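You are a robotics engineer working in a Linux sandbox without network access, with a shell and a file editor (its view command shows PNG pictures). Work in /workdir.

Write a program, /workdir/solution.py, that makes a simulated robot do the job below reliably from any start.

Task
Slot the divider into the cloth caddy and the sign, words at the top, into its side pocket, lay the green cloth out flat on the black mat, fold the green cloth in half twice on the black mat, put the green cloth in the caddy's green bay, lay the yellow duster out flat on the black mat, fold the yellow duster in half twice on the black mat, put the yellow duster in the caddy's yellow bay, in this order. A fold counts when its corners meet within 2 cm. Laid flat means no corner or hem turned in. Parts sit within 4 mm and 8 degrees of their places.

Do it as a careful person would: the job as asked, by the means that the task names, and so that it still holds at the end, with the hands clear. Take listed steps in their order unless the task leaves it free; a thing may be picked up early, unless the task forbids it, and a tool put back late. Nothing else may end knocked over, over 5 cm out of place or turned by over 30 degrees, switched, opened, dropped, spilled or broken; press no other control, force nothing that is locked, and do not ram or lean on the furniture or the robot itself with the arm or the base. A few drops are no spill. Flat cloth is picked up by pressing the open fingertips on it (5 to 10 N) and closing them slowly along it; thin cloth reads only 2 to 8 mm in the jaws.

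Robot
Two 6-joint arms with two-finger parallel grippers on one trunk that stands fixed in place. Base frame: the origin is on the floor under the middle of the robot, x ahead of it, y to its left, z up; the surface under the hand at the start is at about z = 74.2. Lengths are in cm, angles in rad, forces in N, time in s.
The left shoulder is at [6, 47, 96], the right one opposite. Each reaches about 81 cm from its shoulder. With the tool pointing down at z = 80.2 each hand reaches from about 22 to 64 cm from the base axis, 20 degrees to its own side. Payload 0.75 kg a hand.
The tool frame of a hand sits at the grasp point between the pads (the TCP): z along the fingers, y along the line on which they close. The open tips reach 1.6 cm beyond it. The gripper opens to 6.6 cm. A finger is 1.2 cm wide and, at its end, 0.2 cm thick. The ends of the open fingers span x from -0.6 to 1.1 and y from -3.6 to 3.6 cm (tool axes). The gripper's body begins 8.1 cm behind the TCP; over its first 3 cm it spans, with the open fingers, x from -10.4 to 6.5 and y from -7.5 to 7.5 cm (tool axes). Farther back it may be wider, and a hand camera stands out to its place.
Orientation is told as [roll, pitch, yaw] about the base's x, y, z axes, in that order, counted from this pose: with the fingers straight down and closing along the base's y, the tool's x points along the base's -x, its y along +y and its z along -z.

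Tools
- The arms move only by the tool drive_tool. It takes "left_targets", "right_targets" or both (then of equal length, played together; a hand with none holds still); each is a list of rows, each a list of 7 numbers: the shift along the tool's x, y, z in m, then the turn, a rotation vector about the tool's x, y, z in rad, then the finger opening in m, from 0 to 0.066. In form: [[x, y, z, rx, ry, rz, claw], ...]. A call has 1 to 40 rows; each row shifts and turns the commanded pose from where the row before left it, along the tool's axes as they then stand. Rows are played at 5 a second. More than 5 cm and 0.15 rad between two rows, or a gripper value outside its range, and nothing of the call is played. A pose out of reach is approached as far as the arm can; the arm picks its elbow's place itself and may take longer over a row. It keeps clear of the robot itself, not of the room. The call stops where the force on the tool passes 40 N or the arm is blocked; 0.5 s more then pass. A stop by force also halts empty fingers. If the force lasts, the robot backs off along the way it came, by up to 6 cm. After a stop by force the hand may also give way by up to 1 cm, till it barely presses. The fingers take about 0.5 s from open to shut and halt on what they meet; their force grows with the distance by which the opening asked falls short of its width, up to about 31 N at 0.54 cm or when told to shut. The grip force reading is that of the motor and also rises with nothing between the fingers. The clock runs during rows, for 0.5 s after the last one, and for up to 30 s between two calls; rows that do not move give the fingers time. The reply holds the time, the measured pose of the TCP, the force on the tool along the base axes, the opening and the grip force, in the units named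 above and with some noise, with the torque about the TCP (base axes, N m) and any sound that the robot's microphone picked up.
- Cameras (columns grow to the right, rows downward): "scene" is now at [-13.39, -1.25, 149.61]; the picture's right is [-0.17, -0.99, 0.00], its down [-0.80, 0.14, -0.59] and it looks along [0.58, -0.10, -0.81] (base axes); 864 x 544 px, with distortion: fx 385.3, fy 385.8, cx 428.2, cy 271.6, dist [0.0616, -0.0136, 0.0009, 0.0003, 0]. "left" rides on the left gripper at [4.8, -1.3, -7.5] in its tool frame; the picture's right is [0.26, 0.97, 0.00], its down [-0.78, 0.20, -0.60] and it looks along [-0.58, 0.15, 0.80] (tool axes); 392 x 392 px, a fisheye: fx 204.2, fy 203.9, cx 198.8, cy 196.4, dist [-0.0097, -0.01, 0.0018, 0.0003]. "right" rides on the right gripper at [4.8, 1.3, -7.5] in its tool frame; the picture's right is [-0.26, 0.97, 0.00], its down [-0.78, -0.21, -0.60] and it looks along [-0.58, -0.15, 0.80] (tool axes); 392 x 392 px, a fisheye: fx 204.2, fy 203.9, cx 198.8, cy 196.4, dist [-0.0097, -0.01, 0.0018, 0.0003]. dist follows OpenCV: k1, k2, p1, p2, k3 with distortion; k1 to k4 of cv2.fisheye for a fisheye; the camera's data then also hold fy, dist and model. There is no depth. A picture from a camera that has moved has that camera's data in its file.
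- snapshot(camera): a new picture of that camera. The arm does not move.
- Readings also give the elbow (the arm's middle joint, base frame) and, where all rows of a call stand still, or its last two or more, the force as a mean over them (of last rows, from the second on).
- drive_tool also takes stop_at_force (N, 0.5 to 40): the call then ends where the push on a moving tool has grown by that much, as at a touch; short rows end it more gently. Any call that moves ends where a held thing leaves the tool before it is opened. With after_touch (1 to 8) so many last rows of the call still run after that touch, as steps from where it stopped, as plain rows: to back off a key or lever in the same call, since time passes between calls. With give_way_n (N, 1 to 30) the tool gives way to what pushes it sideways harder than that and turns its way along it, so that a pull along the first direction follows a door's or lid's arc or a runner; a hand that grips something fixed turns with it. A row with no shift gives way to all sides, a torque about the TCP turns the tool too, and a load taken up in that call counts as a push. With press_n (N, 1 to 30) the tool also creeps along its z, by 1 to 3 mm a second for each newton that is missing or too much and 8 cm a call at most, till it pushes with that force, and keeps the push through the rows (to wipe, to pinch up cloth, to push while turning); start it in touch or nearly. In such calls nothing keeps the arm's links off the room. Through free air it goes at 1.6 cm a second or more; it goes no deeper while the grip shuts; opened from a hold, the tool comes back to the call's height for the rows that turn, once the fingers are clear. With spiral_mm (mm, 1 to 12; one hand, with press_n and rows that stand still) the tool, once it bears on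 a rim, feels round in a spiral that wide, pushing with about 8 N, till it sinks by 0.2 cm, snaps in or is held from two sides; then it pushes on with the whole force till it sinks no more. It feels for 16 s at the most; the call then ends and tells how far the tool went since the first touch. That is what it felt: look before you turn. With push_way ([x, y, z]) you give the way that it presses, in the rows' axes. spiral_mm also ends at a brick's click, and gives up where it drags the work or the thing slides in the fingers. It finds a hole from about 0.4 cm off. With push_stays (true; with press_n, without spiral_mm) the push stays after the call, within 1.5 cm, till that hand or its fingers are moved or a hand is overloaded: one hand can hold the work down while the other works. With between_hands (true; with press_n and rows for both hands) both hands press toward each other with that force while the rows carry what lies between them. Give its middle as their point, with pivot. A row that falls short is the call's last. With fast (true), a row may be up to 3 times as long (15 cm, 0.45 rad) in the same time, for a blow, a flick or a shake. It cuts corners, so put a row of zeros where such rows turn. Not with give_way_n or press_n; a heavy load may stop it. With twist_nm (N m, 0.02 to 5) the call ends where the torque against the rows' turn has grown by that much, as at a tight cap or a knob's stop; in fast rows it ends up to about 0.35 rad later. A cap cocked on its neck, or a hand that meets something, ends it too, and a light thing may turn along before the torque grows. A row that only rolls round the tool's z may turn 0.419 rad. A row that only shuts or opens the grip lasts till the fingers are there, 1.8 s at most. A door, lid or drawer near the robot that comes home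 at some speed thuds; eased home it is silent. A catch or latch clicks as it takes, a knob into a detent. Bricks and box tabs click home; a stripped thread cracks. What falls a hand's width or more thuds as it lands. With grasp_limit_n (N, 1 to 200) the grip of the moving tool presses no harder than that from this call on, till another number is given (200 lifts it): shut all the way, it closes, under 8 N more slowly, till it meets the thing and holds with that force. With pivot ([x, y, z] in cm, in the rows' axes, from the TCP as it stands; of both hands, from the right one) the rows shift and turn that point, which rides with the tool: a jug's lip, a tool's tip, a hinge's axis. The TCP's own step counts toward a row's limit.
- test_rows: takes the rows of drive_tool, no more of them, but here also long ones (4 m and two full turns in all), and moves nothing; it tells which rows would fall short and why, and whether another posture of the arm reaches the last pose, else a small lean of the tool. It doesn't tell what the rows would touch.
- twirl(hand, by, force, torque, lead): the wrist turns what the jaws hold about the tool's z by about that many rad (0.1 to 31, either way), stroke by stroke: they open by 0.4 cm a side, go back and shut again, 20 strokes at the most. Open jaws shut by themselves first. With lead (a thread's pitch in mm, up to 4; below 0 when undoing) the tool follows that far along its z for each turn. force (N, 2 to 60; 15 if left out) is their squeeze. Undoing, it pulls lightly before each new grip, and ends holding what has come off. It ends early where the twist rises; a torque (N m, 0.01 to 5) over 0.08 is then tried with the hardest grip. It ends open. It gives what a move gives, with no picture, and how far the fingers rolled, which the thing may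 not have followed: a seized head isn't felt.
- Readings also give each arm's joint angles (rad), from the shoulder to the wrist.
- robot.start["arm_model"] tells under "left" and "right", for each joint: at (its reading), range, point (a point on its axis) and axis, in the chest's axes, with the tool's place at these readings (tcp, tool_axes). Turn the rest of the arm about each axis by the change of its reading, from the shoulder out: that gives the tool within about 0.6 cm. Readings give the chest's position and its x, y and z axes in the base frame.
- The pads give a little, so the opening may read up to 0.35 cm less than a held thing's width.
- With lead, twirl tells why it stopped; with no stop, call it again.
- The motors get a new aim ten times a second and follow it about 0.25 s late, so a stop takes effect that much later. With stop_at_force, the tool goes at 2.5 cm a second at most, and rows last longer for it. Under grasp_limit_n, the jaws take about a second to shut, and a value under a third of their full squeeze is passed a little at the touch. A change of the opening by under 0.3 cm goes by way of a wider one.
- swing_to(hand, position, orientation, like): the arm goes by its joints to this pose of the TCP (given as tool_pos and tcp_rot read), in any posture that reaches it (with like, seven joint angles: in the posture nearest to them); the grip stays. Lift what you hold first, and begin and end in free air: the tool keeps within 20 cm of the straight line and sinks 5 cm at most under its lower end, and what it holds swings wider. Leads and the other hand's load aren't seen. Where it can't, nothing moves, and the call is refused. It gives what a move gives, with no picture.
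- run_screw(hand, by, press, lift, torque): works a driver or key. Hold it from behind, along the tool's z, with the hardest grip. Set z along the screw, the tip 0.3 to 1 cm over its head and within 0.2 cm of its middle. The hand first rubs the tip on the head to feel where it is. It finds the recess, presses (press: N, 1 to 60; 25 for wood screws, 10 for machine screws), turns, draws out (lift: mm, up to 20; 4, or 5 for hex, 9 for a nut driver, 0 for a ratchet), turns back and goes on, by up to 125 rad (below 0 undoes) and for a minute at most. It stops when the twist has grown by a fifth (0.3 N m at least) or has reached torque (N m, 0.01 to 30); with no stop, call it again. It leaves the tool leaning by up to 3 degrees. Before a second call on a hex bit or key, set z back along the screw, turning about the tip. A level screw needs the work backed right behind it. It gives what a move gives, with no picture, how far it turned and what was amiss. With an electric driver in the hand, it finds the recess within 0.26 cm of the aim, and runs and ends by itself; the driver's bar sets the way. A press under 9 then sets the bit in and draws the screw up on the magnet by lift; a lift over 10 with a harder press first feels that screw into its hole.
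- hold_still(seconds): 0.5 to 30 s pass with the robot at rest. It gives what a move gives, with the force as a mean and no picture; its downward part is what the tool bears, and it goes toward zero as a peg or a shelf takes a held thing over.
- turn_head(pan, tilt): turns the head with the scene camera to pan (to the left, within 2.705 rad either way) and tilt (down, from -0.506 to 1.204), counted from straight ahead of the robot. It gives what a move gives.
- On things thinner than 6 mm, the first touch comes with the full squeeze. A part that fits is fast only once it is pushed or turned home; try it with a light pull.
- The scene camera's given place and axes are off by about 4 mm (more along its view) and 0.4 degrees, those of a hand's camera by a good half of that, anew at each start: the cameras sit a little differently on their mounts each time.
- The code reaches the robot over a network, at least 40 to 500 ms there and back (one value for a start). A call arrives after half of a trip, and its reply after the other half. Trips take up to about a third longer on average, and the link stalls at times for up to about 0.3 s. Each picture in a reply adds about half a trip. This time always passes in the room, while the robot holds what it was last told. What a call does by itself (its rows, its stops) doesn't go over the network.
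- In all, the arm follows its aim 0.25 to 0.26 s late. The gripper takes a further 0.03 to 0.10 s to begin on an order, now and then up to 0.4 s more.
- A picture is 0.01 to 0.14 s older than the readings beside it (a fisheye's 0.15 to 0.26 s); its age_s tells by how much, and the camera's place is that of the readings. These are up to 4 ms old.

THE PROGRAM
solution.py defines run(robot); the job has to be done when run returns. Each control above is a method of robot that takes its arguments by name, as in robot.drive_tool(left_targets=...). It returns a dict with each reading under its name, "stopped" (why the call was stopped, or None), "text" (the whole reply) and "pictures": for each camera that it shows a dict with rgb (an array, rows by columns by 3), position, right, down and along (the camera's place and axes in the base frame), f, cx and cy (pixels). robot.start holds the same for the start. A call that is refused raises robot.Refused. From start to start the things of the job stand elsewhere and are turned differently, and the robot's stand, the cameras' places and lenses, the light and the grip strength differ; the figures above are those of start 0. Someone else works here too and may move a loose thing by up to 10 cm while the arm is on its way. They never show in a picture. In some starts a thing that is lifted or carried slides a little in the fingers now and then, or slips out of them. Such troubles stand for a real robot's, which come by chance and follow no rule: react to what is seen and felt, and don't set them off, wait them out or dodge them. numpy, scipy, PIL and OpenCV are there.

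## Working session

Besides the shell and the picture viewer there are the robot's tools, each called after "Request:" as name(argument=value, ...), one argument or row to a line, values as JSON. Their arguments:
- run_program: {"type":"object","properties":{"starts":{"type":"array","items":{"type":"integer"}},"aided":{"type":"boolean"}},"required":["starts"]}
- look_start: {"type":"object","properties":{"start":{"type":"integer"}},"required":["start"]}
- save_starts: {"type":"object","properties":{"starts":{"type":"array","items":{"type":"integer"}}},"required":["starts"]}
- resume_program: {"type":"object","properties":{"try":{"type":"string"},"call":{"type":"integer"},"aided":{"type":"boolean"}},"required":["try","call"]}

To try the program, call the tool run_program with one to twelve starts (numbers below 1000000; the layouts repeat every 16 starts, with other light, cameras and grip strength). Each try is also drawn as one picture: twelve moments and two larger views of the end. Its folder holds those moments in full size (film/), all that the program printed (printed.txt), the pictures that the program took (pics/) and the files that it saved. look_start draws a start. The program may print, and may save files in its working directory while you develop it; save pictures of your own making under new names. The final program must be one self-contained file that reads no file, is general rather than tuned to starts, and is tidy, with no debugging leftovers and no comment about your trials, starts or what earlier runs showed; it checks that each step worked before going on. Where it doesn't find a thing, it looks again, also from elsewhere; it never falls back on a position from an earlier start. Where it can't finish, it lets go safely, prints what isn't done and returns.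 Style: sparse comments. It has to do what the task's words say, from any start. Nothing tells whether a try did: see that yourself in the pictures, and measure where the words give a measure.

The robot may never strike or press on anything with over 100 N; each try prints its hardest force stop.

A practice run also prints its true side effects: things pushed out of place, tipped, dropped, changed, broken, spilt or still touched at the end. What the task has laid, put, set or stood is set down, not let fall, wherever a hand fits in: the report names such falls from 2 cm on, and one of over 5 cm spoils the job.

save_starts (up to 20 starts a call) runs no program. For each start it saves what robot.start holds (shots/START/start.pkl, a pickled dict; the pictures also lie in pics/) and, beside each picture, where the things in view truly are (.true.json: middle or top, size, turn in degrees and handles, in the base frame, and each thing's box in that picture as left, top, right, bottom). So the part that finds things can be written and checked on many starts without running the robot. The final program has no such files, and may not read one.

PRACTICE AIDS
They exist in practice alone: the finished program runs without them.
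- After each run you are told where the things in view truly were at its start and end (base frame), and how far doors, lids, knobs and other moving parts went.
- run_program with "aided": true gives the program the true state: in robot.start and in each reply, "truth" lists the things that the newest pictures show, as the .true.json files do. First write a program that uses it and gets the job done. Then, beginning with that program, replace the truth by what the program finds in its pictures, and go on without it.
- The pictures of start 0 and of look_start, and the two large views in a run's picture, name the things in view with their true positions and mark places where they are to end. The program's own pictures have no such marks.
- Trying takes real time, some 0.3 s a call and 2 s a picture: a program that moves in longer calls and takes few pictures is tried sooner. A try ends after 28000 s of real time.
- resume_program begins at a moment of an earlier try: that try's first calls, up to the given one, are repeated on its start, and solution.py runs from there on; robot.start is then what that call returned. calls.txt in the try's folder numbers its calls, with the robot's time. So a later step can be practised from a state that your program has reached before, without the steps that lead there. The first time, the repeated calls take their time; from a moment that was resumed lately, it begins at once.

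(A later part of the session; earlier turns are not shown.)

View /workdir/v/a.png

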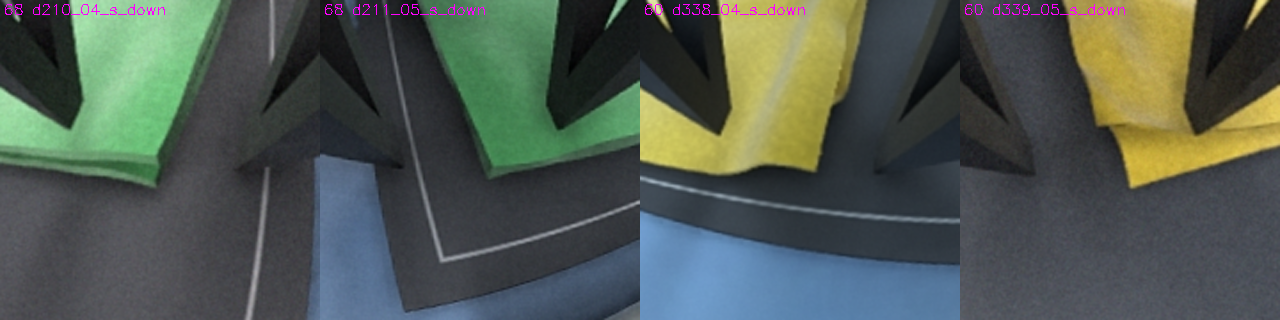

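```bash
cd /workdir && wc -l src/*.py && cat src/c_arm.py
```

```text
   106 src/a_geom.py
   130 src/b_edges.py
   316 src/c_arm.py
   248 src/d_world.py
   314 src/e_plates.py
    93 src/f_outline.py
   321 src/g_hands.py
   226 src/h_spread.py
   201 src/i_fold.py
  1955 total


SURFACE = 74.2
TIP = 1.6
OPEN = 6.6
ROW_TIME = 0.2
TRIM_LIMIT = np.array([3.0] * 3 + [0.15] * 3)


class Pose:
    """A rigid frame; for a hand also the finger opening and how hard it is to press down."""

    def __init__(self, pos, axes=np.eye(3), grip=None, push=0.0):
        self.pos, self.axes, self.grip, self.push = np.array(pos, float), np.array(axes, float), grip, push

    def __matmul__(self, other):
        if isinstance(other, Pose):
            return Pose(self.pos + self.axes @ other.pos, self.axes @ other.axes)
        return np.asarray(other, float) @ self.axes.T + self.pos

    def inverse(self):
        return Pose(-self.pos @ self.axes, self.axes.T)

    def shifted(self, by, grip=None):
        return Pose(self.pos + by, self.axes, self.grip if grip is None else grip)

    def raised(self, by, grip=None):
        return self.shifted(UP * by, grip)

    def opened(self, grip):
        return Pose(self.pos, self.axes, grip)

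    def twisted(self, twist):
        return Pose(self.pos + twist[:3], turn(twist[3:]) @ self.axes, self.grip)

    def twist_to(self, other):
        return np.r_[other.pos - self.pos, turn_of(other.axes @ self.axes.T)]

    @property
    def yaw(self):
        return angle_of(self.axes[:, 0])

    @property
    def facing(self):
        """Heading of a hand."""
        return angle_of(-left_of(self.axes[:, 1]))

    @property
    def tip(self):
        return self.pos + TIP * self.axes[:, 2]


def level(xy, z, yaw):
    return Pose(at(xy, z), turn(UP * yaw))


def hand_axes(yaw, lean=0.0, cant=0.0):
    """Fingers down and closing across the heading yaw; they lean towards that heading and cant to its left."""
    return turn(UP * yaw) @ turn([cant, 0, 0]) @ turn([0, -lean, 0]) @ POINT_DOWN


def tips_at(tip, axes, grip=None):
    return Pose(tip - TIP * axes[:, 2], axes, grip)


class Arm:
    """One arm: its reach, its command, and how its true pose differs from the read one."""

    SPREAD = np.r_[[0.04] * 6, [0.5, 0.5, 0.15], [0.2] * 3, [0.004] * 3]
    LOOSENESS = np.diag([0.08] * 3 + [0.003] * 3) ** 2
    FRICTION = np.array([4.0, 10.0, 5.5, 1.0, 1.0, 5.0]) / 1000
    STIFFNESS = np.array([2.4, 2.4, 2.7, 1.1, 1.1, 1.1]) * 1e4

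    def __init__(self, name, start):
        self.name = name
        model = start["arm_model"][name]
        points = np.array(model["point"]) + start["chest position"]
        self.shoulder = points[1]
        self.side = np.sign(self.shoulder[1])
        self.upper, self.fore = norm(points[3] - points[1]), norm(points[5] - points[3])
        self.hand = norm(np.array(model["tcp"]) + start["chest position"] - points[5])
        self.information, self.evidence = np.diag(self.SPREAD ** -2), np.zeros(len(self.SPREAD))
        self.offsets = self.evidence.copy()
        self.update(start)
        self.aim = self.sent = self.read.opened(min(self.width, OPEN))
        self.trim, self.lead = np.zeros(6), np.zeros(6)

    def update(self, reply):
        axes = Rotation.from_euler("xyz", reply[self.name + "_tcp_rot"]).as_matrix() @ POINT_DOWN
        self.read = Pose(reply[self.name + "_tool_pos"], axes)
        self.width = reply[self.name + "_grip_width"]
        self.force = np.array(reply.get(self.name + "_mean force", reply[self.name + "_force"]))

    def links(self, pose):
        wrist = pose.pos - self.hand * pose.axes[:, 2]
        span = wrist - self.shoulder
        out, far = unit(at(span, 0.0)), norm(span)
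        rise = np.arcsin(span[2] / far) + np.arccos(
            np.clip((self.upper ** 2 + far ** 2 - self.fore ** 2) / (2 * self.upper * far), -1, 1))
        return out, rise, self.shoulder + self.upper * (np.cos(rise) * out + np.sin(rise) * UP), wrist

    def roll(self, pose):
        """Angle of the last joint."""
        _, _, elbow, wrist = self.links(pose)
        hinge = unit(np.cross(wrist - elbow, pose.axes[:, 2]))
        return float(np.arctan2(hinge @ pose.axes[:, 0], hinge @ pose.axes[:, 1]))

    def slack(self, pose):
        """How far, in cm, the pose lies inside the arm's comfortable range."""
        out, rise, elbow, wrist = self.links(pose)
        fore, z = unit(wrist - elbow), pose.axes[:, 2]
        bend, hinge = np.arccos(np.clip(fore @ z, -1, 1)), unit(np.cross(fore, z))
        span = norm(wrist - self.shoulder)
        return float(min(self.upper + self.fore - 0.6 - span, span - 16, 12 * (rise - 0.19), 12 * (bend - 0.25),
                         12 * (2.1 - bend), 8 * (2.8 - abs(self.roll(pose))), 8 * (hinge @ np.cross(UP, out) - 0.2)))

    def error_basis(self, pose):
        """Twists of the tool (first nine) and its camera (all) per unit of each unknown offset."""
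        out, _, elbow, wrist = self.links(pose)
        across, fore, z = np.cross(UP, out), unit(wrist - elbow), pose.axes[:, 2]
        joints = ((UP, self.shoulder), (across, self.shoulder), (across, elbow), (fore, wrist),
                  (unit(np.cross(fore, z)), wrist), (z, wrist))
        lens = pose @ [4.8, -1.3 * self.side, -7.5]
        turns = [np.r_[np.cross(a, pose.pos - p), a] for a, p in joints + tuple((a, lens) for a in pose.axes.T)]
        shifts = [np.r_[a, 0, 0, 0] for a in (*np.eye(3), *pose.axes.T)]
        return np.array(turns[:6] + shifts + turns[6:]).T

    def error(self, read):
        return self.error_basis(read)[:, :9] @ self.offsets[:9]

    def learn(self, twist, covariance):
        basis, weight = self.error_basis(self.read), np.linalg.inv(covariance + self.LOOSENESS)
        self.information = self.information + basis.T @ weight @ basis
        self.evidence = self.evidence + basis.T @ weight @ twist
        self.offsets = np.linalg.solve(self.information, self.evidence)

    def to_read(self, pose):
        guess = pose.twisted(-self.error(pose))
        return pose.twisted(-self.error(guess))

    @property
    def pose(self):
        return self.read.twisted(self.error(self.read))

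    @property
    def goal(self):
        return self.aim.twisted(self.error(self.aim))

    def reaches(self, *poses, slack=0.0):
        error = self.error(poses[0]) if self.slack(poses[0]) > -6 else np.zeros(6)
        return all(self.slack(p.twisted(-error)) >= slack for p in poses)

    def reaching(self, tip, yaw, lean=0.0, cant=0.0, grip=None, slack=0.5):
        """Pose with the fingertips at tip, leaning and canted as little more than asked as the reach allows."""
        low = tip[2] < SURFACE + 5
        options = [(abs(l - lean) + 1.6 * abs(c - cant) + (l - lean) ** 2, l, c)
                   for l in lean + np.arange(-0.5, 1.3, 0.05) for c in cant + np.arange(-0.7, 0.75, 0.1)
                   if np.hypot(l, c) < (0.7 if low else 1.35)]
        error, best = self.error(tips_at(tip, hand_axes(yaw, lean, cant))), (-np.inf, None)
        for _, l, c in sorted(options):
            pose = tips_at(tip, hand_axes(yaw, l, c), grip)
            room = self.slack(pose.twisted(-error))
            if room >= slack:
                return pose
            best = max(best, (room, pose), key=lambda b: b[0])
        return best[1]

    def bearing(self, point):
        return angle_of(np.asarray(point)[:2] - self.shoulder[:2])

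    def between(self, a, b, share):
        """Pose on the way from a to b, turning the way that the last joint allows."""
        turning = wrap(angle_of(b.axes[:, 1]) - angle_of(a.axes[:, 1]))
        if abs(turning) > 1.0 and min(-a.axes[2, 2], -b.axes[2, 2]) > 0.4:
            expected = self.roll(a) - self.roll(b) + wrap(self.bearing(b.pos) - self.bearing(a.pos))
            turning = expected + wrap(turning - expected)
        rest = turn_of(turn(-UP * turning) @ b.axes @ a.axes.T)
        return Pose(a.pos + share * (b.pos - a.pos), turn(UP * turning * share) @ turn(rest * share) @ a.axes,
                    a.grip + share * (b.grip - a.grip)), abs(turning) + norm(rest)

    def overcome(self, twist, pose):
        """Leads each joint's command by its friction, the way that it is to move."""
        jacobian = self.error_basis(pose)[:, :6]
        if pose.push:
            # the joints are wound up so that the fingertips press straight down and do not skid
            self.lead = np.zeros(6)
            return jacobian @ (jacobian[2] * -pose.push / self.STIFFNESS)
        step = np.linalg.solve(jacobian, twist)
        self.lead = np.clip(self.lead + 5 * np.sign(step) * np.maximum(np.abs(step) - 3e-4, 0), -self.FRICTION, self.FRICTION)
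        return jacobian @ self.lead

    def row_to(self, pose):
        command = pose.twisted(self.trim + self.overcome(self.aim.twist_to(pose), pose))
        shift, spin = (command.pos - self.sent.pos) @ self.sent.axes, turn_of(self.sent.axes.T @ command.axes)
        shift, spin = shift * min(1.0, 4.95 / max(norm(shift), 1e-9)), spin * min(1.0, 0.148 / max(norm(spin), 1e-9))
        self.aim, self.sent = pose, self.sent @ Pose(shift, turn(spin))
        return [float(v) for v in (*(shift / 100), *spin, np.clip(pose.grip, 0, OPEN) / 100)]

    def resume(self, sent):
        self.sent, self.aim = sent, self.read.opened(self.aim.grip)

    def body(self, grip):
        """Points on the outside of the hand, in the tool's frame."""
        fingers = [[x, side * (grip / 2 + y), z] for side in (-1, 1) for z, wide, thick in
                   ((TIP, 0.6, 0.2), (0, 0.8, 1.0), (-1.5, 1.0, 1.8), (-3, 1.3, 3.2), (-4.5, 1.8, 4.2), (-6.5, 2.0, 4.2))
                   for x in (-wide, wide) for y in (0, thick)]
        rail = [[x, y, z] for x in (-3.5, 3.5) for y in np.linspace(-7.5, 7.5, 7) for z in (-8.1, -11.5)]
        camera = [[x, y - 1.3 * self.side, z] for x in (3.5, 6.5) for y in (-1.4, 1.4) for z in (-6.4, -9)]
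        bracket = [[x, y, z] for x in (-7, -10.6) for y in (-3, 0, 3) for z in (-8.1, -11, -14)]
        wrist = [[x, y, z] for x in (-3, 3) for y in (-3.5, 3.5) for z in (-15, -19, -23)]
        return np.array(fingers + rail + camera + bracket + wrist)


class Rig:
    """Moves both arms in true coordinates."""

    def __init__(self, robot):
        self.robot = robot
        self.left, self.right = Arm("left", robot.start), Arm("right", robot.start)
        self.arms = (self.left, self.right)
        self.reply = robot.start

    def other(self, arm):
        return self.right if arm is self.left else self.left

    def note(self, reply):
        self.reply = reply
        for arm in self.arms:
            arm.update(reply)

    def play(self, paths, **options):
        """Plays lists of read poses as rows; gives the reason if it was stopped."""
        first, count, skip = 0, max(len(p) for p in paths.values()), 0
        while first < count:
            rows, trails = {}, {}
            for arm, path in paths.items():
                rows[arm.name + "_targets"], trails[arm] = [], [(arm.sent, arm.aim)]
                for pose in path[first:first + 40]:
                    rows[arm.name + "_targets"].append(arm.row_to(pose))
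                    trails[arm].append((arm.sent, arm.aim))
            self.note(self.robot.drive_tool(**rows, **options))
            stopped, played = self.reply["stopped"], min(count - first, 40)
            short = re.findall(r"(\w+) hand out of reach.*?row (\d+)", self.reply["text"])
            ends = re.findall(r"row (\d+)", stopped or "")[:1] or [number for _, number in short]
            row = min([played] + [max(int(number), 1) for number in ends])
            for arm, trail in trails.items():
                arm.sent, arm.aim = trail[row]
                if stopped and "row's line" in stopped:
                    way = unit(arm.sent.pos - trail[row - 1][0].pos)
                    arm.resume(arm.sent.shifted(way * ((arm.read.pos - arm.sent.pos) @ way)))
                elif stopped or arm.name in dict(short):
                    arm.resume(arm.read)
                elif "press_n" in options:
                    way = arm.sent.axes @ options["push_way"]
                    arm.resume(arm.sent.shifted(way * ((arm.read.pos - arm.sent.pos) @ way + 0.4)))
            if stopped:
                return stopped
            # a row that falls short ends the call; the rest of the way is taken up a little farther on
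            skip += row < played
            first = min(first + row + skip, count - 1) if row < played else first + row
        return None

    def press(self, paths, force, **options):
        """Plays the paths while the hands press down."""
        way = unit(sum(-UP @ arm.sent.axes for arm in paths))
        return self.play(paths, press_n=force, push_way=[float(v) for v in way], **options)

    def move(self, paths, speed=20.0, grip_speed=12.0, rest=0, **options):
        """Moves hands together through equally many true poses; speed (cm/s) may be given per leg."""
        paths = {arm: [p] if isinstance(p, Pose) else list(p) for arm, p in paths.items()}
        legs = max(len(p) for p in paths.values())
        steps = {arm: [arm.aim] for arm in paths}
        for leg, pace in enumerate(np.broadcast_to(speed, legs)):
            ends, count = {}, 1
            for arm, path in paths.items():
                a, b = steps[arm][-1], arm.to_read(path[min(leg, len(path) - 1)])
                ends[arm] = a, b.opened(a.grip if b.grip is None else b.grip)
                count = max(count, norm(b.pos - a.pos) / (pace * ROW_TIME), arm.between(*ends[arm], 0)[1] / 0.13,
                            abs(ends[arm][1].grip - a.grip) / (grip_speed * ROW_TIME))
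            count = int(np.ceil(count))
            for arm, (a, b) in ends.items():
                steps[arm] += [arm.between(a, b, k / count)[0] for k in range(1, count + 1)]
        return self.play({arm: s[1:] + [s[-1]] * rest for arm, s in steps.items()}, **options)

    def settle(self, *arms, within=0.2, angle=0.025, rounds=3, weights=(1, 1, 1)):
        """Trims the command in free air until the hands rest where they are aimed."""
        for _ in range(rounds):
            paths = {}
            for arm in arms:
                miss = arm.read.twist_to(arm.aim)
                if norm(miss[:3] * weights) > within or norm(miss[3:]) > angle:
                    miss *= min(0.8, 1.5 / max(norm(miss[:3]), 1e-6), 0.1 / max(norm(miss[3:]), 1e-6))
                    arm.trim = np.clip(arm.trim + miss, -TRIM_LIMIT, TRIM_LIMIT)
                    arm.overcome(miss, arm.aim)
                    paths[arm] = [arm.aim] * 2
            if not paths or self.play(paths):
                break

    def grip(self, openings, speed=12.0, rest=1, **options):
        count = max(int(np.ceil(abs(o - arm.aim.grip) / (speed * ROW_TIME))) for arm, o in openings.items())
        return self.play({arm: [arm.aim.opened(g) for g in np.r_[np.linspace(arm.aim.grip, o, count + 1)[1:], [o] * rest]]
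                          for arm, o in openings.items()}, **options)

    def parked(self, arm):
        return Pose(at(arm.shoulder + [21, -3 * arm.side, 0], SURFACE + 28), hand_axes(0.0), OPEN)

    def park(self, *arms):
        paths = {}
        for arm in arms or self.arms:
            here, home = arm.goal, self.parked(arm)
            if norm(here.pos - home.pos) > 3:
                inward = unit(at(arm.shoulder - here.pos, 0.0))
                rise = max(SURFACE + 16 - here.pos[2], 0.0)
                paths[arm] = [here.raised(rise / 2), here.shifted(UP * rise + inward * rise / 3), home]
        if paths:
            self.move(paths, 22)
```

```bash
cd /workdir && cat src/g_hands.py
```

```text
BITE = 2.7
PINCH_OPENING = 4.5
HOVER = 5.0
LEANS = (0.1, 0.0, 0.2, -0.1, 0.3, -0.2, 0.4, -0.3, 0.5, -0.4, 0.6, -0.5)
DECK, DECK_SIZE = Pose([0, 0, 60]), (31, 80, 62)
HAND_BLOCKS = (((0, 0, -0.7), (2.4, 8, 4.6)), ((0, 0, -5.5), (4, 12.9, 5.2)), ((0, 0, -9.8), (7, 15, 3.4)),
               ((-6.8, 0, -11), (7.6, 6, 5.9)), ((5, 0, -7.7), (3, 5.4, 2.6)), ((0, 0, -17), (6, 7, 12)))


class Mishap(Exception):
    """The cloth slipped, or was not where it had been seen."""


class Pinch:
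    """A place for the open fingertips; the hand's picture is checked within radius of point."""

    def __init__(self, arm, pose, point, radius, along=None, cost=0.0):
        self.arm, self.pose, self.point, self.radius, self.along, self.cost = arm, pose, point, radius, along, cost
        self.outer, self.offset, self.bite = 0.0, 0.0, BITE


def gap(*hands):
    """Clearance between two hands, each given as its arm and pose."""
    return min(box_distance(pose @ arm.body(pose.grip), other @ Pose(centre), size)
               for (arm, pose), (_, other) in (hands, hands[::-1]) for centre, size in HAND_BLOCKS)


def cant_towards(direction, facing, cant):
    return cant * np.sign(direction @ left_of(heading(facing)))


class Hands:
    """Seeing, pinching, carrying and letting go of cloth."""

    def __init__(self, world):
        self.world, self.rig = world, world.rig
        self.held, self.missed = {}, []

    def seen(self, view, colour, plan, z):
        return sample(cloth_share(view, colour), view.project(at(plan.xy, z)), np.nan)

    def outline(self, colour, height=0.15):
        """The cloth as the head sees it, or None."""
        world, plan = self.world, self.world.plan
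        view = world.overview()
        world.track_caddy(view)
        label = plan.fill(rectangle(world.bay(colour), LABEL_SIZE, 0.8))
        mask = (self.seen(view, colour, plan, SURFACE + height) > 0.45) & ~label
        for blob in blobs(morph(mask, cv2.MORPH_CLOSE, 1), 700):
            if world.table[blob].mean() > 0.4:
                return Outline(plan, ndi.binary_fill_holes(blob), SURFACE + height)
        return None

    def look(self, colour, height=0.15):
        self.stand_by()
        outline = self.outline(colour, height)
        if outline is None and not self.held:
            self.rig.park()
            for pan, tilt in ((0.0, 0.0), (0.45, 0.0), (-0.45, 0.0), (0.0, 0.25)):
                self.world.glance(pan, tilt)
                outline = outline or self.outline(colour, height)
            self.world.glance(0.0, 0.0)
        DBG_look(self, colour, outline)
        if outline is None:
            raise Mishap("the cloth is not in sight")
        return outline

    def room(self, arm, pose):
        """Clearance of a hand from the caddy, what stands in it, the wall and the robot."""
        world, points = self.world, pose @ arm.body(pose.grip)
        plates = [plate.distance(points, world.caddy @ plate.seat) for plate in world.fitted]
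        return min(plates + [world.caddy_gap(points), world.mat.pos[0] + 30 - points[:, 0].max(), box_distance(points, DECK, DECK_SIZE)])

    def fitting(self, arm, tip, yaw, opening, cant=0.0, leans=LEANS):
        """Poses with the open fingertips at tip that the arm reaches and has room for."""
        other, fingers = self.rig.other(arm), tip + np.outer(np.linspace(-0.5, 0.5, 7) * opening, at(left_of(heading(yaw)), 0.0))
        if self.world.caddy_gap(fingers) < 0.8:
            return
        for lean in leans:
            pose = tips_at(tip, hand_axes(yaw, lean, cant), opening)
            if arm.reaches(pose.raised(-0.7), pose, slack=X.slack) and arm.reaches(pose.raised(HOVER + 1), slack=X.slack - 0.4) and self.room(arm, pose) > 0.8:
                if other not in self.held or gap((arm, pose), (other, other.goal.opened(0.0))) > 3.0:
                    yield abs(lean - 0.05) + 0.1 * abs(arm.roll(pose)), pose

    def edge_pinches(self, arm, outline, corner, ahead, offsets=(1.5, 2.2, 3.0, 4.0, 5.0)):
        """Ways of pinching an edge beside a corner with one fingertip on the cloth, the best first."""
        along = corner.ahead if ahead else corner.behind
        found = []
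        for skew in (0, 0.2, -0.2, 0.4, -0.4):
            across = heading(angle_of(along) + skew + (np.pi / 2 if ahead else -np.pi / 2))
            for offset in offsets:
                rim = outline.rim(corner.xy + offset * along, across)
                if rim is not None and outline.inside(rim + BITE * across) > 1.0:
                    break
            else:
                continue
            tip = at(rim + (BITE - PINCH_OPENING / 2) * across, SURFACE)
            if box_distance(tip[None], self.world.caddy, TRAY_SIZE) < 0 or tip[0] < self.world.edge + 2:
                continue
            extra = 2 * abs(skew) + 0.3 * abs(offset - offsets[0]) + sum(norm(rim - spot) < 3 for spot in self.missed)
            for flip in (0, np.pi):
                for cost, pose in islice(self.fitting(arm, tip, angle_of(along) + skew + flip, PINCH_OPENING), 4):
                    pinch = Pinch(arm, pose, rim, 5.5, heading(angle_of(along) + skew), cost + extra + 0.1 * flip)
                    pinch.outer, pinch.offset = -np.sign(across @ pose.axes[:2, 1]), offset
                    found.append(pinch)
        return sorted(found, key=lambda p: p.cost)

    def ridge_pinches(self, arm, tip, along, radius, opening=4.0, leans=LEANS, flips=(0, np.pi)):
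        """Ways of raising a ridge that runs through tip, with both fingertips on the cloth, the best first."""
        found = [Pinch(arm, pose, tip[:2], radius, along, cost + 0.1 * flip) for flip in flips
                 for cost, pose in islice(self.fitting(arm, tip, angle_of(along) + flip, opening, leans=leans), 5)]
        return sorted(found, key=lambda p: p.cost)

    @staticmethod
    def together(first, second, least=3.5):
        pairs = sorted(product(first[:12], second[:12]), key=lambda p: p[0].cost + p[1].cost)
        return next((list(pair) for pair in pairs if gap(*((p.arm, p.pose) for p in pair)) > least), None)

    def hover(self, poses, height=SURFACE + 12):
        """Brings hands to poses by a way above the things on the table."""
        paths = {}
        for arm, pose in poses.items():
            here = arm.goal
            far = norm((here.pos - pose.pos)[:2]) > 3 or abs(wrap(here.facing - pose.facing)) > 0.5
            away = here.raised(far * max(height - here.tip[2], 0), arm.aim.grip)
            above = (pose.raised(far * max(z - pose.tip[2], 0)) for z in height - np.arange(8))
            paths[arm] = [away if arm.reaches(away) else arm.reaching(away.tip, away.facing, grip=away.grip),
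                          next(filter(arm.reaches, above), pose), pose]
        self.carry(paths, 24, rest=1)

    def locate(self, pinch, outline, colour, follow):
        """How far the hand is to move by its own picture; unless it is to follow the cloth, that is only checked."""
        arm, point = pinch.arm, pinch.point
        view = self.world.close_up(arm, learn=False)
        own = view.tool.twist_to(arm.pose) * [1, 1, 0, 0, 0, 1]
        if not pinch.radius:
            return own
        other = self.rig.other(arm)
        body = other.pose @ other.body(other.width)
        body = body[(body - view.pos) @ view.axes[:, 2] > 1]
        if len(body) > 2:
            cv2.fillConvexPoly(view.classes, cv2.convexHull(view.project(body).astype(np.int32)), 0)
        patch = Plan(point - pinch.radius, point + pinch.radius, 0.2 + pinch.radius / 100)
        share = self.seen(view, colour, patch, outline.z)
        known = np.isfinite(share) & (np.linalg.norm(patch.xy - point, axis=-1) < pinch.radius)
        known &= np.abs(outline.inside(patch.xy)) < (5.5 if pinch.radius < 6 else 2.0)
        if known.sum() < 200:
            return own
        shift = np.zeros(2)
        for step, count in ((0.3, 8), (0.06, 4)):
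            shifts = shift + step * np.array(list(product(range(-count, count + 1), repeat=2)))
            expected = np.clip(0.5 + 3 * outline.inside(patch.xy[known] - shifts[:, None]), 0, 1)
            misfit = np.abs(expected - share[known]).mean(1) + 0.008 * (shifts ** 2).sum(1)
            shift = shifts[misfit.argmin()]
        P('   locate', arm.name, shift, own[:2], view.fitted, round(misfit.min(), 3), known.sum()); DBG_aim(view, point, outline, shift)
        if misfit.min() > 0.25 - 0.05 * follow or norm(shift) > (2.6 if follow and misfit.min() < 0.12 else 1.8):
            self.missed.append(point)
            raise Mishap("the cloth is not where it was seen")
        return own + np.r_[shift, 0, 0, 0, 0] * follow

    def reach_for(self, pinches, outline, colour, exact):
        """Brings the open fingertips onto the cloth."""
        self.hover({p.arm: p.pose.raised(HOVER) for p in pinches})
        for p in pinches:
            p.pose = p.pose.twisted(self.locate(p, outline, colour, not exact))
        self.carry({p.arm: p.pose.raised(1.5) for p in pinches}, 10, rest=1)
        self.rig.settle(*(p.arm for p in pinches), within=0.2, angle=0.012 if exact else 0.025, rounds=2 + exact, weights=(1, 1, 0.4))
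        self.carry({p.arm: p.pose.raised(-0.3) for p in pinches}, 4)
        for _ in range(3 * exact):
            misses = {p: at(p.pose.tip - p.arm.pose.tip, 0.0) for p in pinches}
            P('   touch', [np.r_[miss @ p.pose.axes[:, 1], norm(miss)] for p, miss in misses.items()])
            off = [p for p, miss in misses.items() if abs(miss @ p.pose.axes[:, 1]) > 0.08 or norm(miss) > 0.5]
            if not off:
                break
            self.carry({p.arm: p.pose.raised(1.5) for p in off}, 8)
            for p in off:
                p.arm.trim[:3] += 0.8 * misses[p]
            self.carry({p.arm: [p.pose.raised(1.5), p.pose.raised(-0.3)] for p in off}, 4)

    def rub(self, arms, openings, force, shifts=None):
        """Presses the fingertips down while they open or close."""
        touch = {arm: arm.aim.raised(arm.read.pos[2] - arm.aim.pos[2]) for arm in arms}
        stopped = self.rig.play({arm: [Pose(p.pos, p.axes, p.grip, (force + 2) * k) for k in (0.4, 0.7, 1, 1)] for arm, p in touch.items()})
        rows = {}
        for arm, p in touch.items():
            push, way = force + 2 + np.clip(force - arm.force[2], -5, 5), np.zeros(3) if shifts is None else shifts[arm]
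            # the slight sway keeps the rows at their pace
            rows[arm] = [Pose(p.pos + p.axes[:, 0] * 0.012 * (k % 2) + way * (grip - openings[0]), p.axes, grip, push) for k, grip in enumerate(openings)]
        return stopped or self.rig.play(rows)

    def nip(self, pinches, force):
        """Closes the fingertips along the cloth, going on if it springs free on the way."""
        arms, opening = [p.arm for p in pinches], pinches[0].pose.grip
        for _ in range(3):
            stopped = self.rub(arms, np.r_[np.linspace(opening, 0, int(2 * opening) + 2), 0, 0], force)
            opening = min(arm.width for arm in arms)
            if "left the tool" not in (stopped or "") or opening < 0.1:
                break
        return stopped

    def take(self, pinches, outline, colour, force=11.0, exact=False):
        self.reach_for(pinches, outline, colour, exact)
        self.grasped(pinches, self.nip(pinches, force))

    def grasped(self, pinches, stopped):
        for p in pinches:
            P('   pinched', p.arm.name, p.arm.width, 'at', p.point, p.arm.pose.tip - p.pose.tip, p.arm.force, ROBOT[0].time)
            self.held[p.arm] = p
        self.missed += [p.point for p in pinches]
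        self.check(stopped)
        self.carry({p.arm: p.arm.pose.raised(2.5, 0.0) for p in pinches}, 8)
        self.missed = []

    def check(self, stopped):
        lost = [arm for arm in self.held if arm.width < 0.05 or "left the tool" in (stopped or "") and f"({arm.name} hand)" in stopped]
        for arm in lost:
            del self.held[arm]
        if lost or stopped:
            raise Mishap("the cloth slipped" if lost else stopped)

    def carry(self, paths, speed, **options):
        self.check(self.rig.move(paths, speed, **options))

    def insist(self, paths, speed, **options):
        """A motion that is taken up again after a stop."""
        for _ in range(3):
            if not self.rig.move(paths, speed, **options):
                break

    def let_go(self, *arms):
        """Sets pinched edges down: the inner fingertip stays while the outer one strokes the hem out."""
        if not arms:
            return
        self.rig.move({arm: arm.goal.raised(SURFACE + 0.1 + 0.3 * arm.width - arm.goal.tip[2]) for arm in arms}, 8, stop_at_force=18)
        paths = {}
        for arm in arms:
            here, pinch = arm.goal, self.held.pop(arm)
            opening = pinch.bite + 0.8
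            opened = here.shifted((unit(at(here.axes[:, 1], 0.0)) * pinch.outer + UP * abs(here.axes[2, 1])) * opening / 2, opening)
            paths[arm] = [opened, opened.raised(2.5), opened.raised(5.0, 6.0)]
        self.insist(paths, 10, grip_speed=4.5)

    def stroke(self, pinches, outline, colour):
        """Smooths corners: the inner fingertip holds the cloth while the outer one slides out over the corner."""
        arms = [p.arm for p in pinches]
        self.reach_for(pinches, outline, colour, False)
        self.rub(arms, np.r_[0.6, 0.6, np.linspace(0.6, 6.2, 9), 6.2], X.iron, {p.arm: at(p.along, 0.0) / 2 for p in pinches})
        self.insist({arm: arm.goal.raised(4.0) for arm in arms}, 10)

    def lift_free(self):
        paths = {arm: [arm.goal.raised(0.5, max(arm.aim.grip, 3.0)), arm.goal.raised(max(SURFACE + 8 - arm.goal.tip[2], 0.5), PINCH_OPENING)]
                 for arm in self.rig.arms if arm not in self.held}
        if paths:
            self.insist(paths, 10)

    def recover(self):
        """Sets down on the mat whatever is still held."""
        mat = self.world.mat.pos
        self.lift_free()
        for attempt in range(2):
            try:
                self.stand_by()
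                paths = {}
                for arm in self.held:
                    here, end = arm.goal, mat[:2] + (4, arm.side * (12 if len(self.held) > 1 else 3))
                    if here.tip[2] > SURFACE + 3.5 or box_distance(here.tip[None], self.world.mat, (*MAT_SIZE, 9)) > 0:
                        paths[arm] = [arm.reaching(at(xy, z), here.facing, 0.1, grip=0.0) for xy, z in
                                      ((here.tip, max(here.tip[2], SURFACE + 18)), (end - (12, 0), SURFACE + 22), (end, SURFACE + 2))]
                if paths:
                    self.carry(paths, 15)
                break
            except Mishap:
                continue
        self.let_go(*self.held)

    def stand_by(self):
        """Takes the free hands out of the head's view of the mat."""
        poses = {}
        for arm in self.rig.arms:
            pose = tips_at(np.array([self.world.mat.pos[0] - 11, arm.side * 36, SURFACE + 19]), hand_axes(-arm.side * 1.0), PINCH_OPENING)
            if arm not in self.held and norm(arm.goal.pos - pose.pos) > 3:
                poses[arm] = pose
        if poses:
            self.hover(poses)

    def pair(self, middle, span, facings, angle=np.pi / 2, cant=0.0):
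        """Poses of both hands holding a line; cant turns the fingers towards the robot."""
        reach, poses = at(heading(angle), 0.0) * span / 2, []
        for arm, facing in zip(self.rig.arms, facings):
            lean = (0.15 + max(24 - span, 0) * 0.045) * np.cos(facing - angle - (arm.side + 1) * np.pi / 2)
            poses.append(arm.reaching(middle + arm.side * reach, facing, lean, cant_towards(-heading(0.0), facing, cant), 0.0, 1.3))
        return poses

    def both(self, pairs, speed, **options):
        self.carry(dict(zip(self.rig.arms, zip(*pairs))), speed, **options)

    def span(self):
        return norm(self.rig.left.pose.tip - self.rig.right.pose.tip)

    def hang(self, middle, span):
        """Lifts what both hands hold and brings it across in front of the robot; gives the hands' headings."""
        arms = self.rig.arms
        a, b = (arm.goal.tip for arm in arms)
        start, angle = (a + b) / 2, angle_of(a - b)
        facings, turns = np.array([arm.goal.facing for arm in arms]), np.zeros(2)
        for k, arm in enumerate(arms):
            # each hand turns its part of the cloth towards the other hand, the way that its last joint allows
            end = wrap(facings[k] - arm.side * np.pi / 2 - angle_of(self.held[arm].along) - arm.bearing(middle))
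            turns[k] = end - wrap(facings[k] - arm.bearing(arm.goal.pos)) + arm.bearing(middle) - arm.bearing(arm.goal.pos)
        self.both([self.pair(at(start + (middle - start) * share, start[2] + (middle[2] - start[2]) * rise), span,
                             facings + turns * share, angle + wrap(np.pi / 2 - angle) * share)
                   for share, rise in ((0.05, 0.3), (0.2, 0.6), (0.5, 0.85), (0.8, 0.97), (1, 1))], 18, rest=1)
        return facings + turns

    def over_edge(self, length, end, height):
        """Way (x, z, share of the cant) that draws a hanging cloth over the table's edge, which combs it straight."""
        edge, low = self.world.edge, max(0.45 * length, 6.5)
        return [(x, SURFACE + z, cant) for x, z, cant in (
            (edge - 3.5, length + 3, 0.5), (edge - 3.5, low, 1), (edge + 4, 0.6 * low, 1), (end - 4, height + 1, 1), (end, height, 1))]
```

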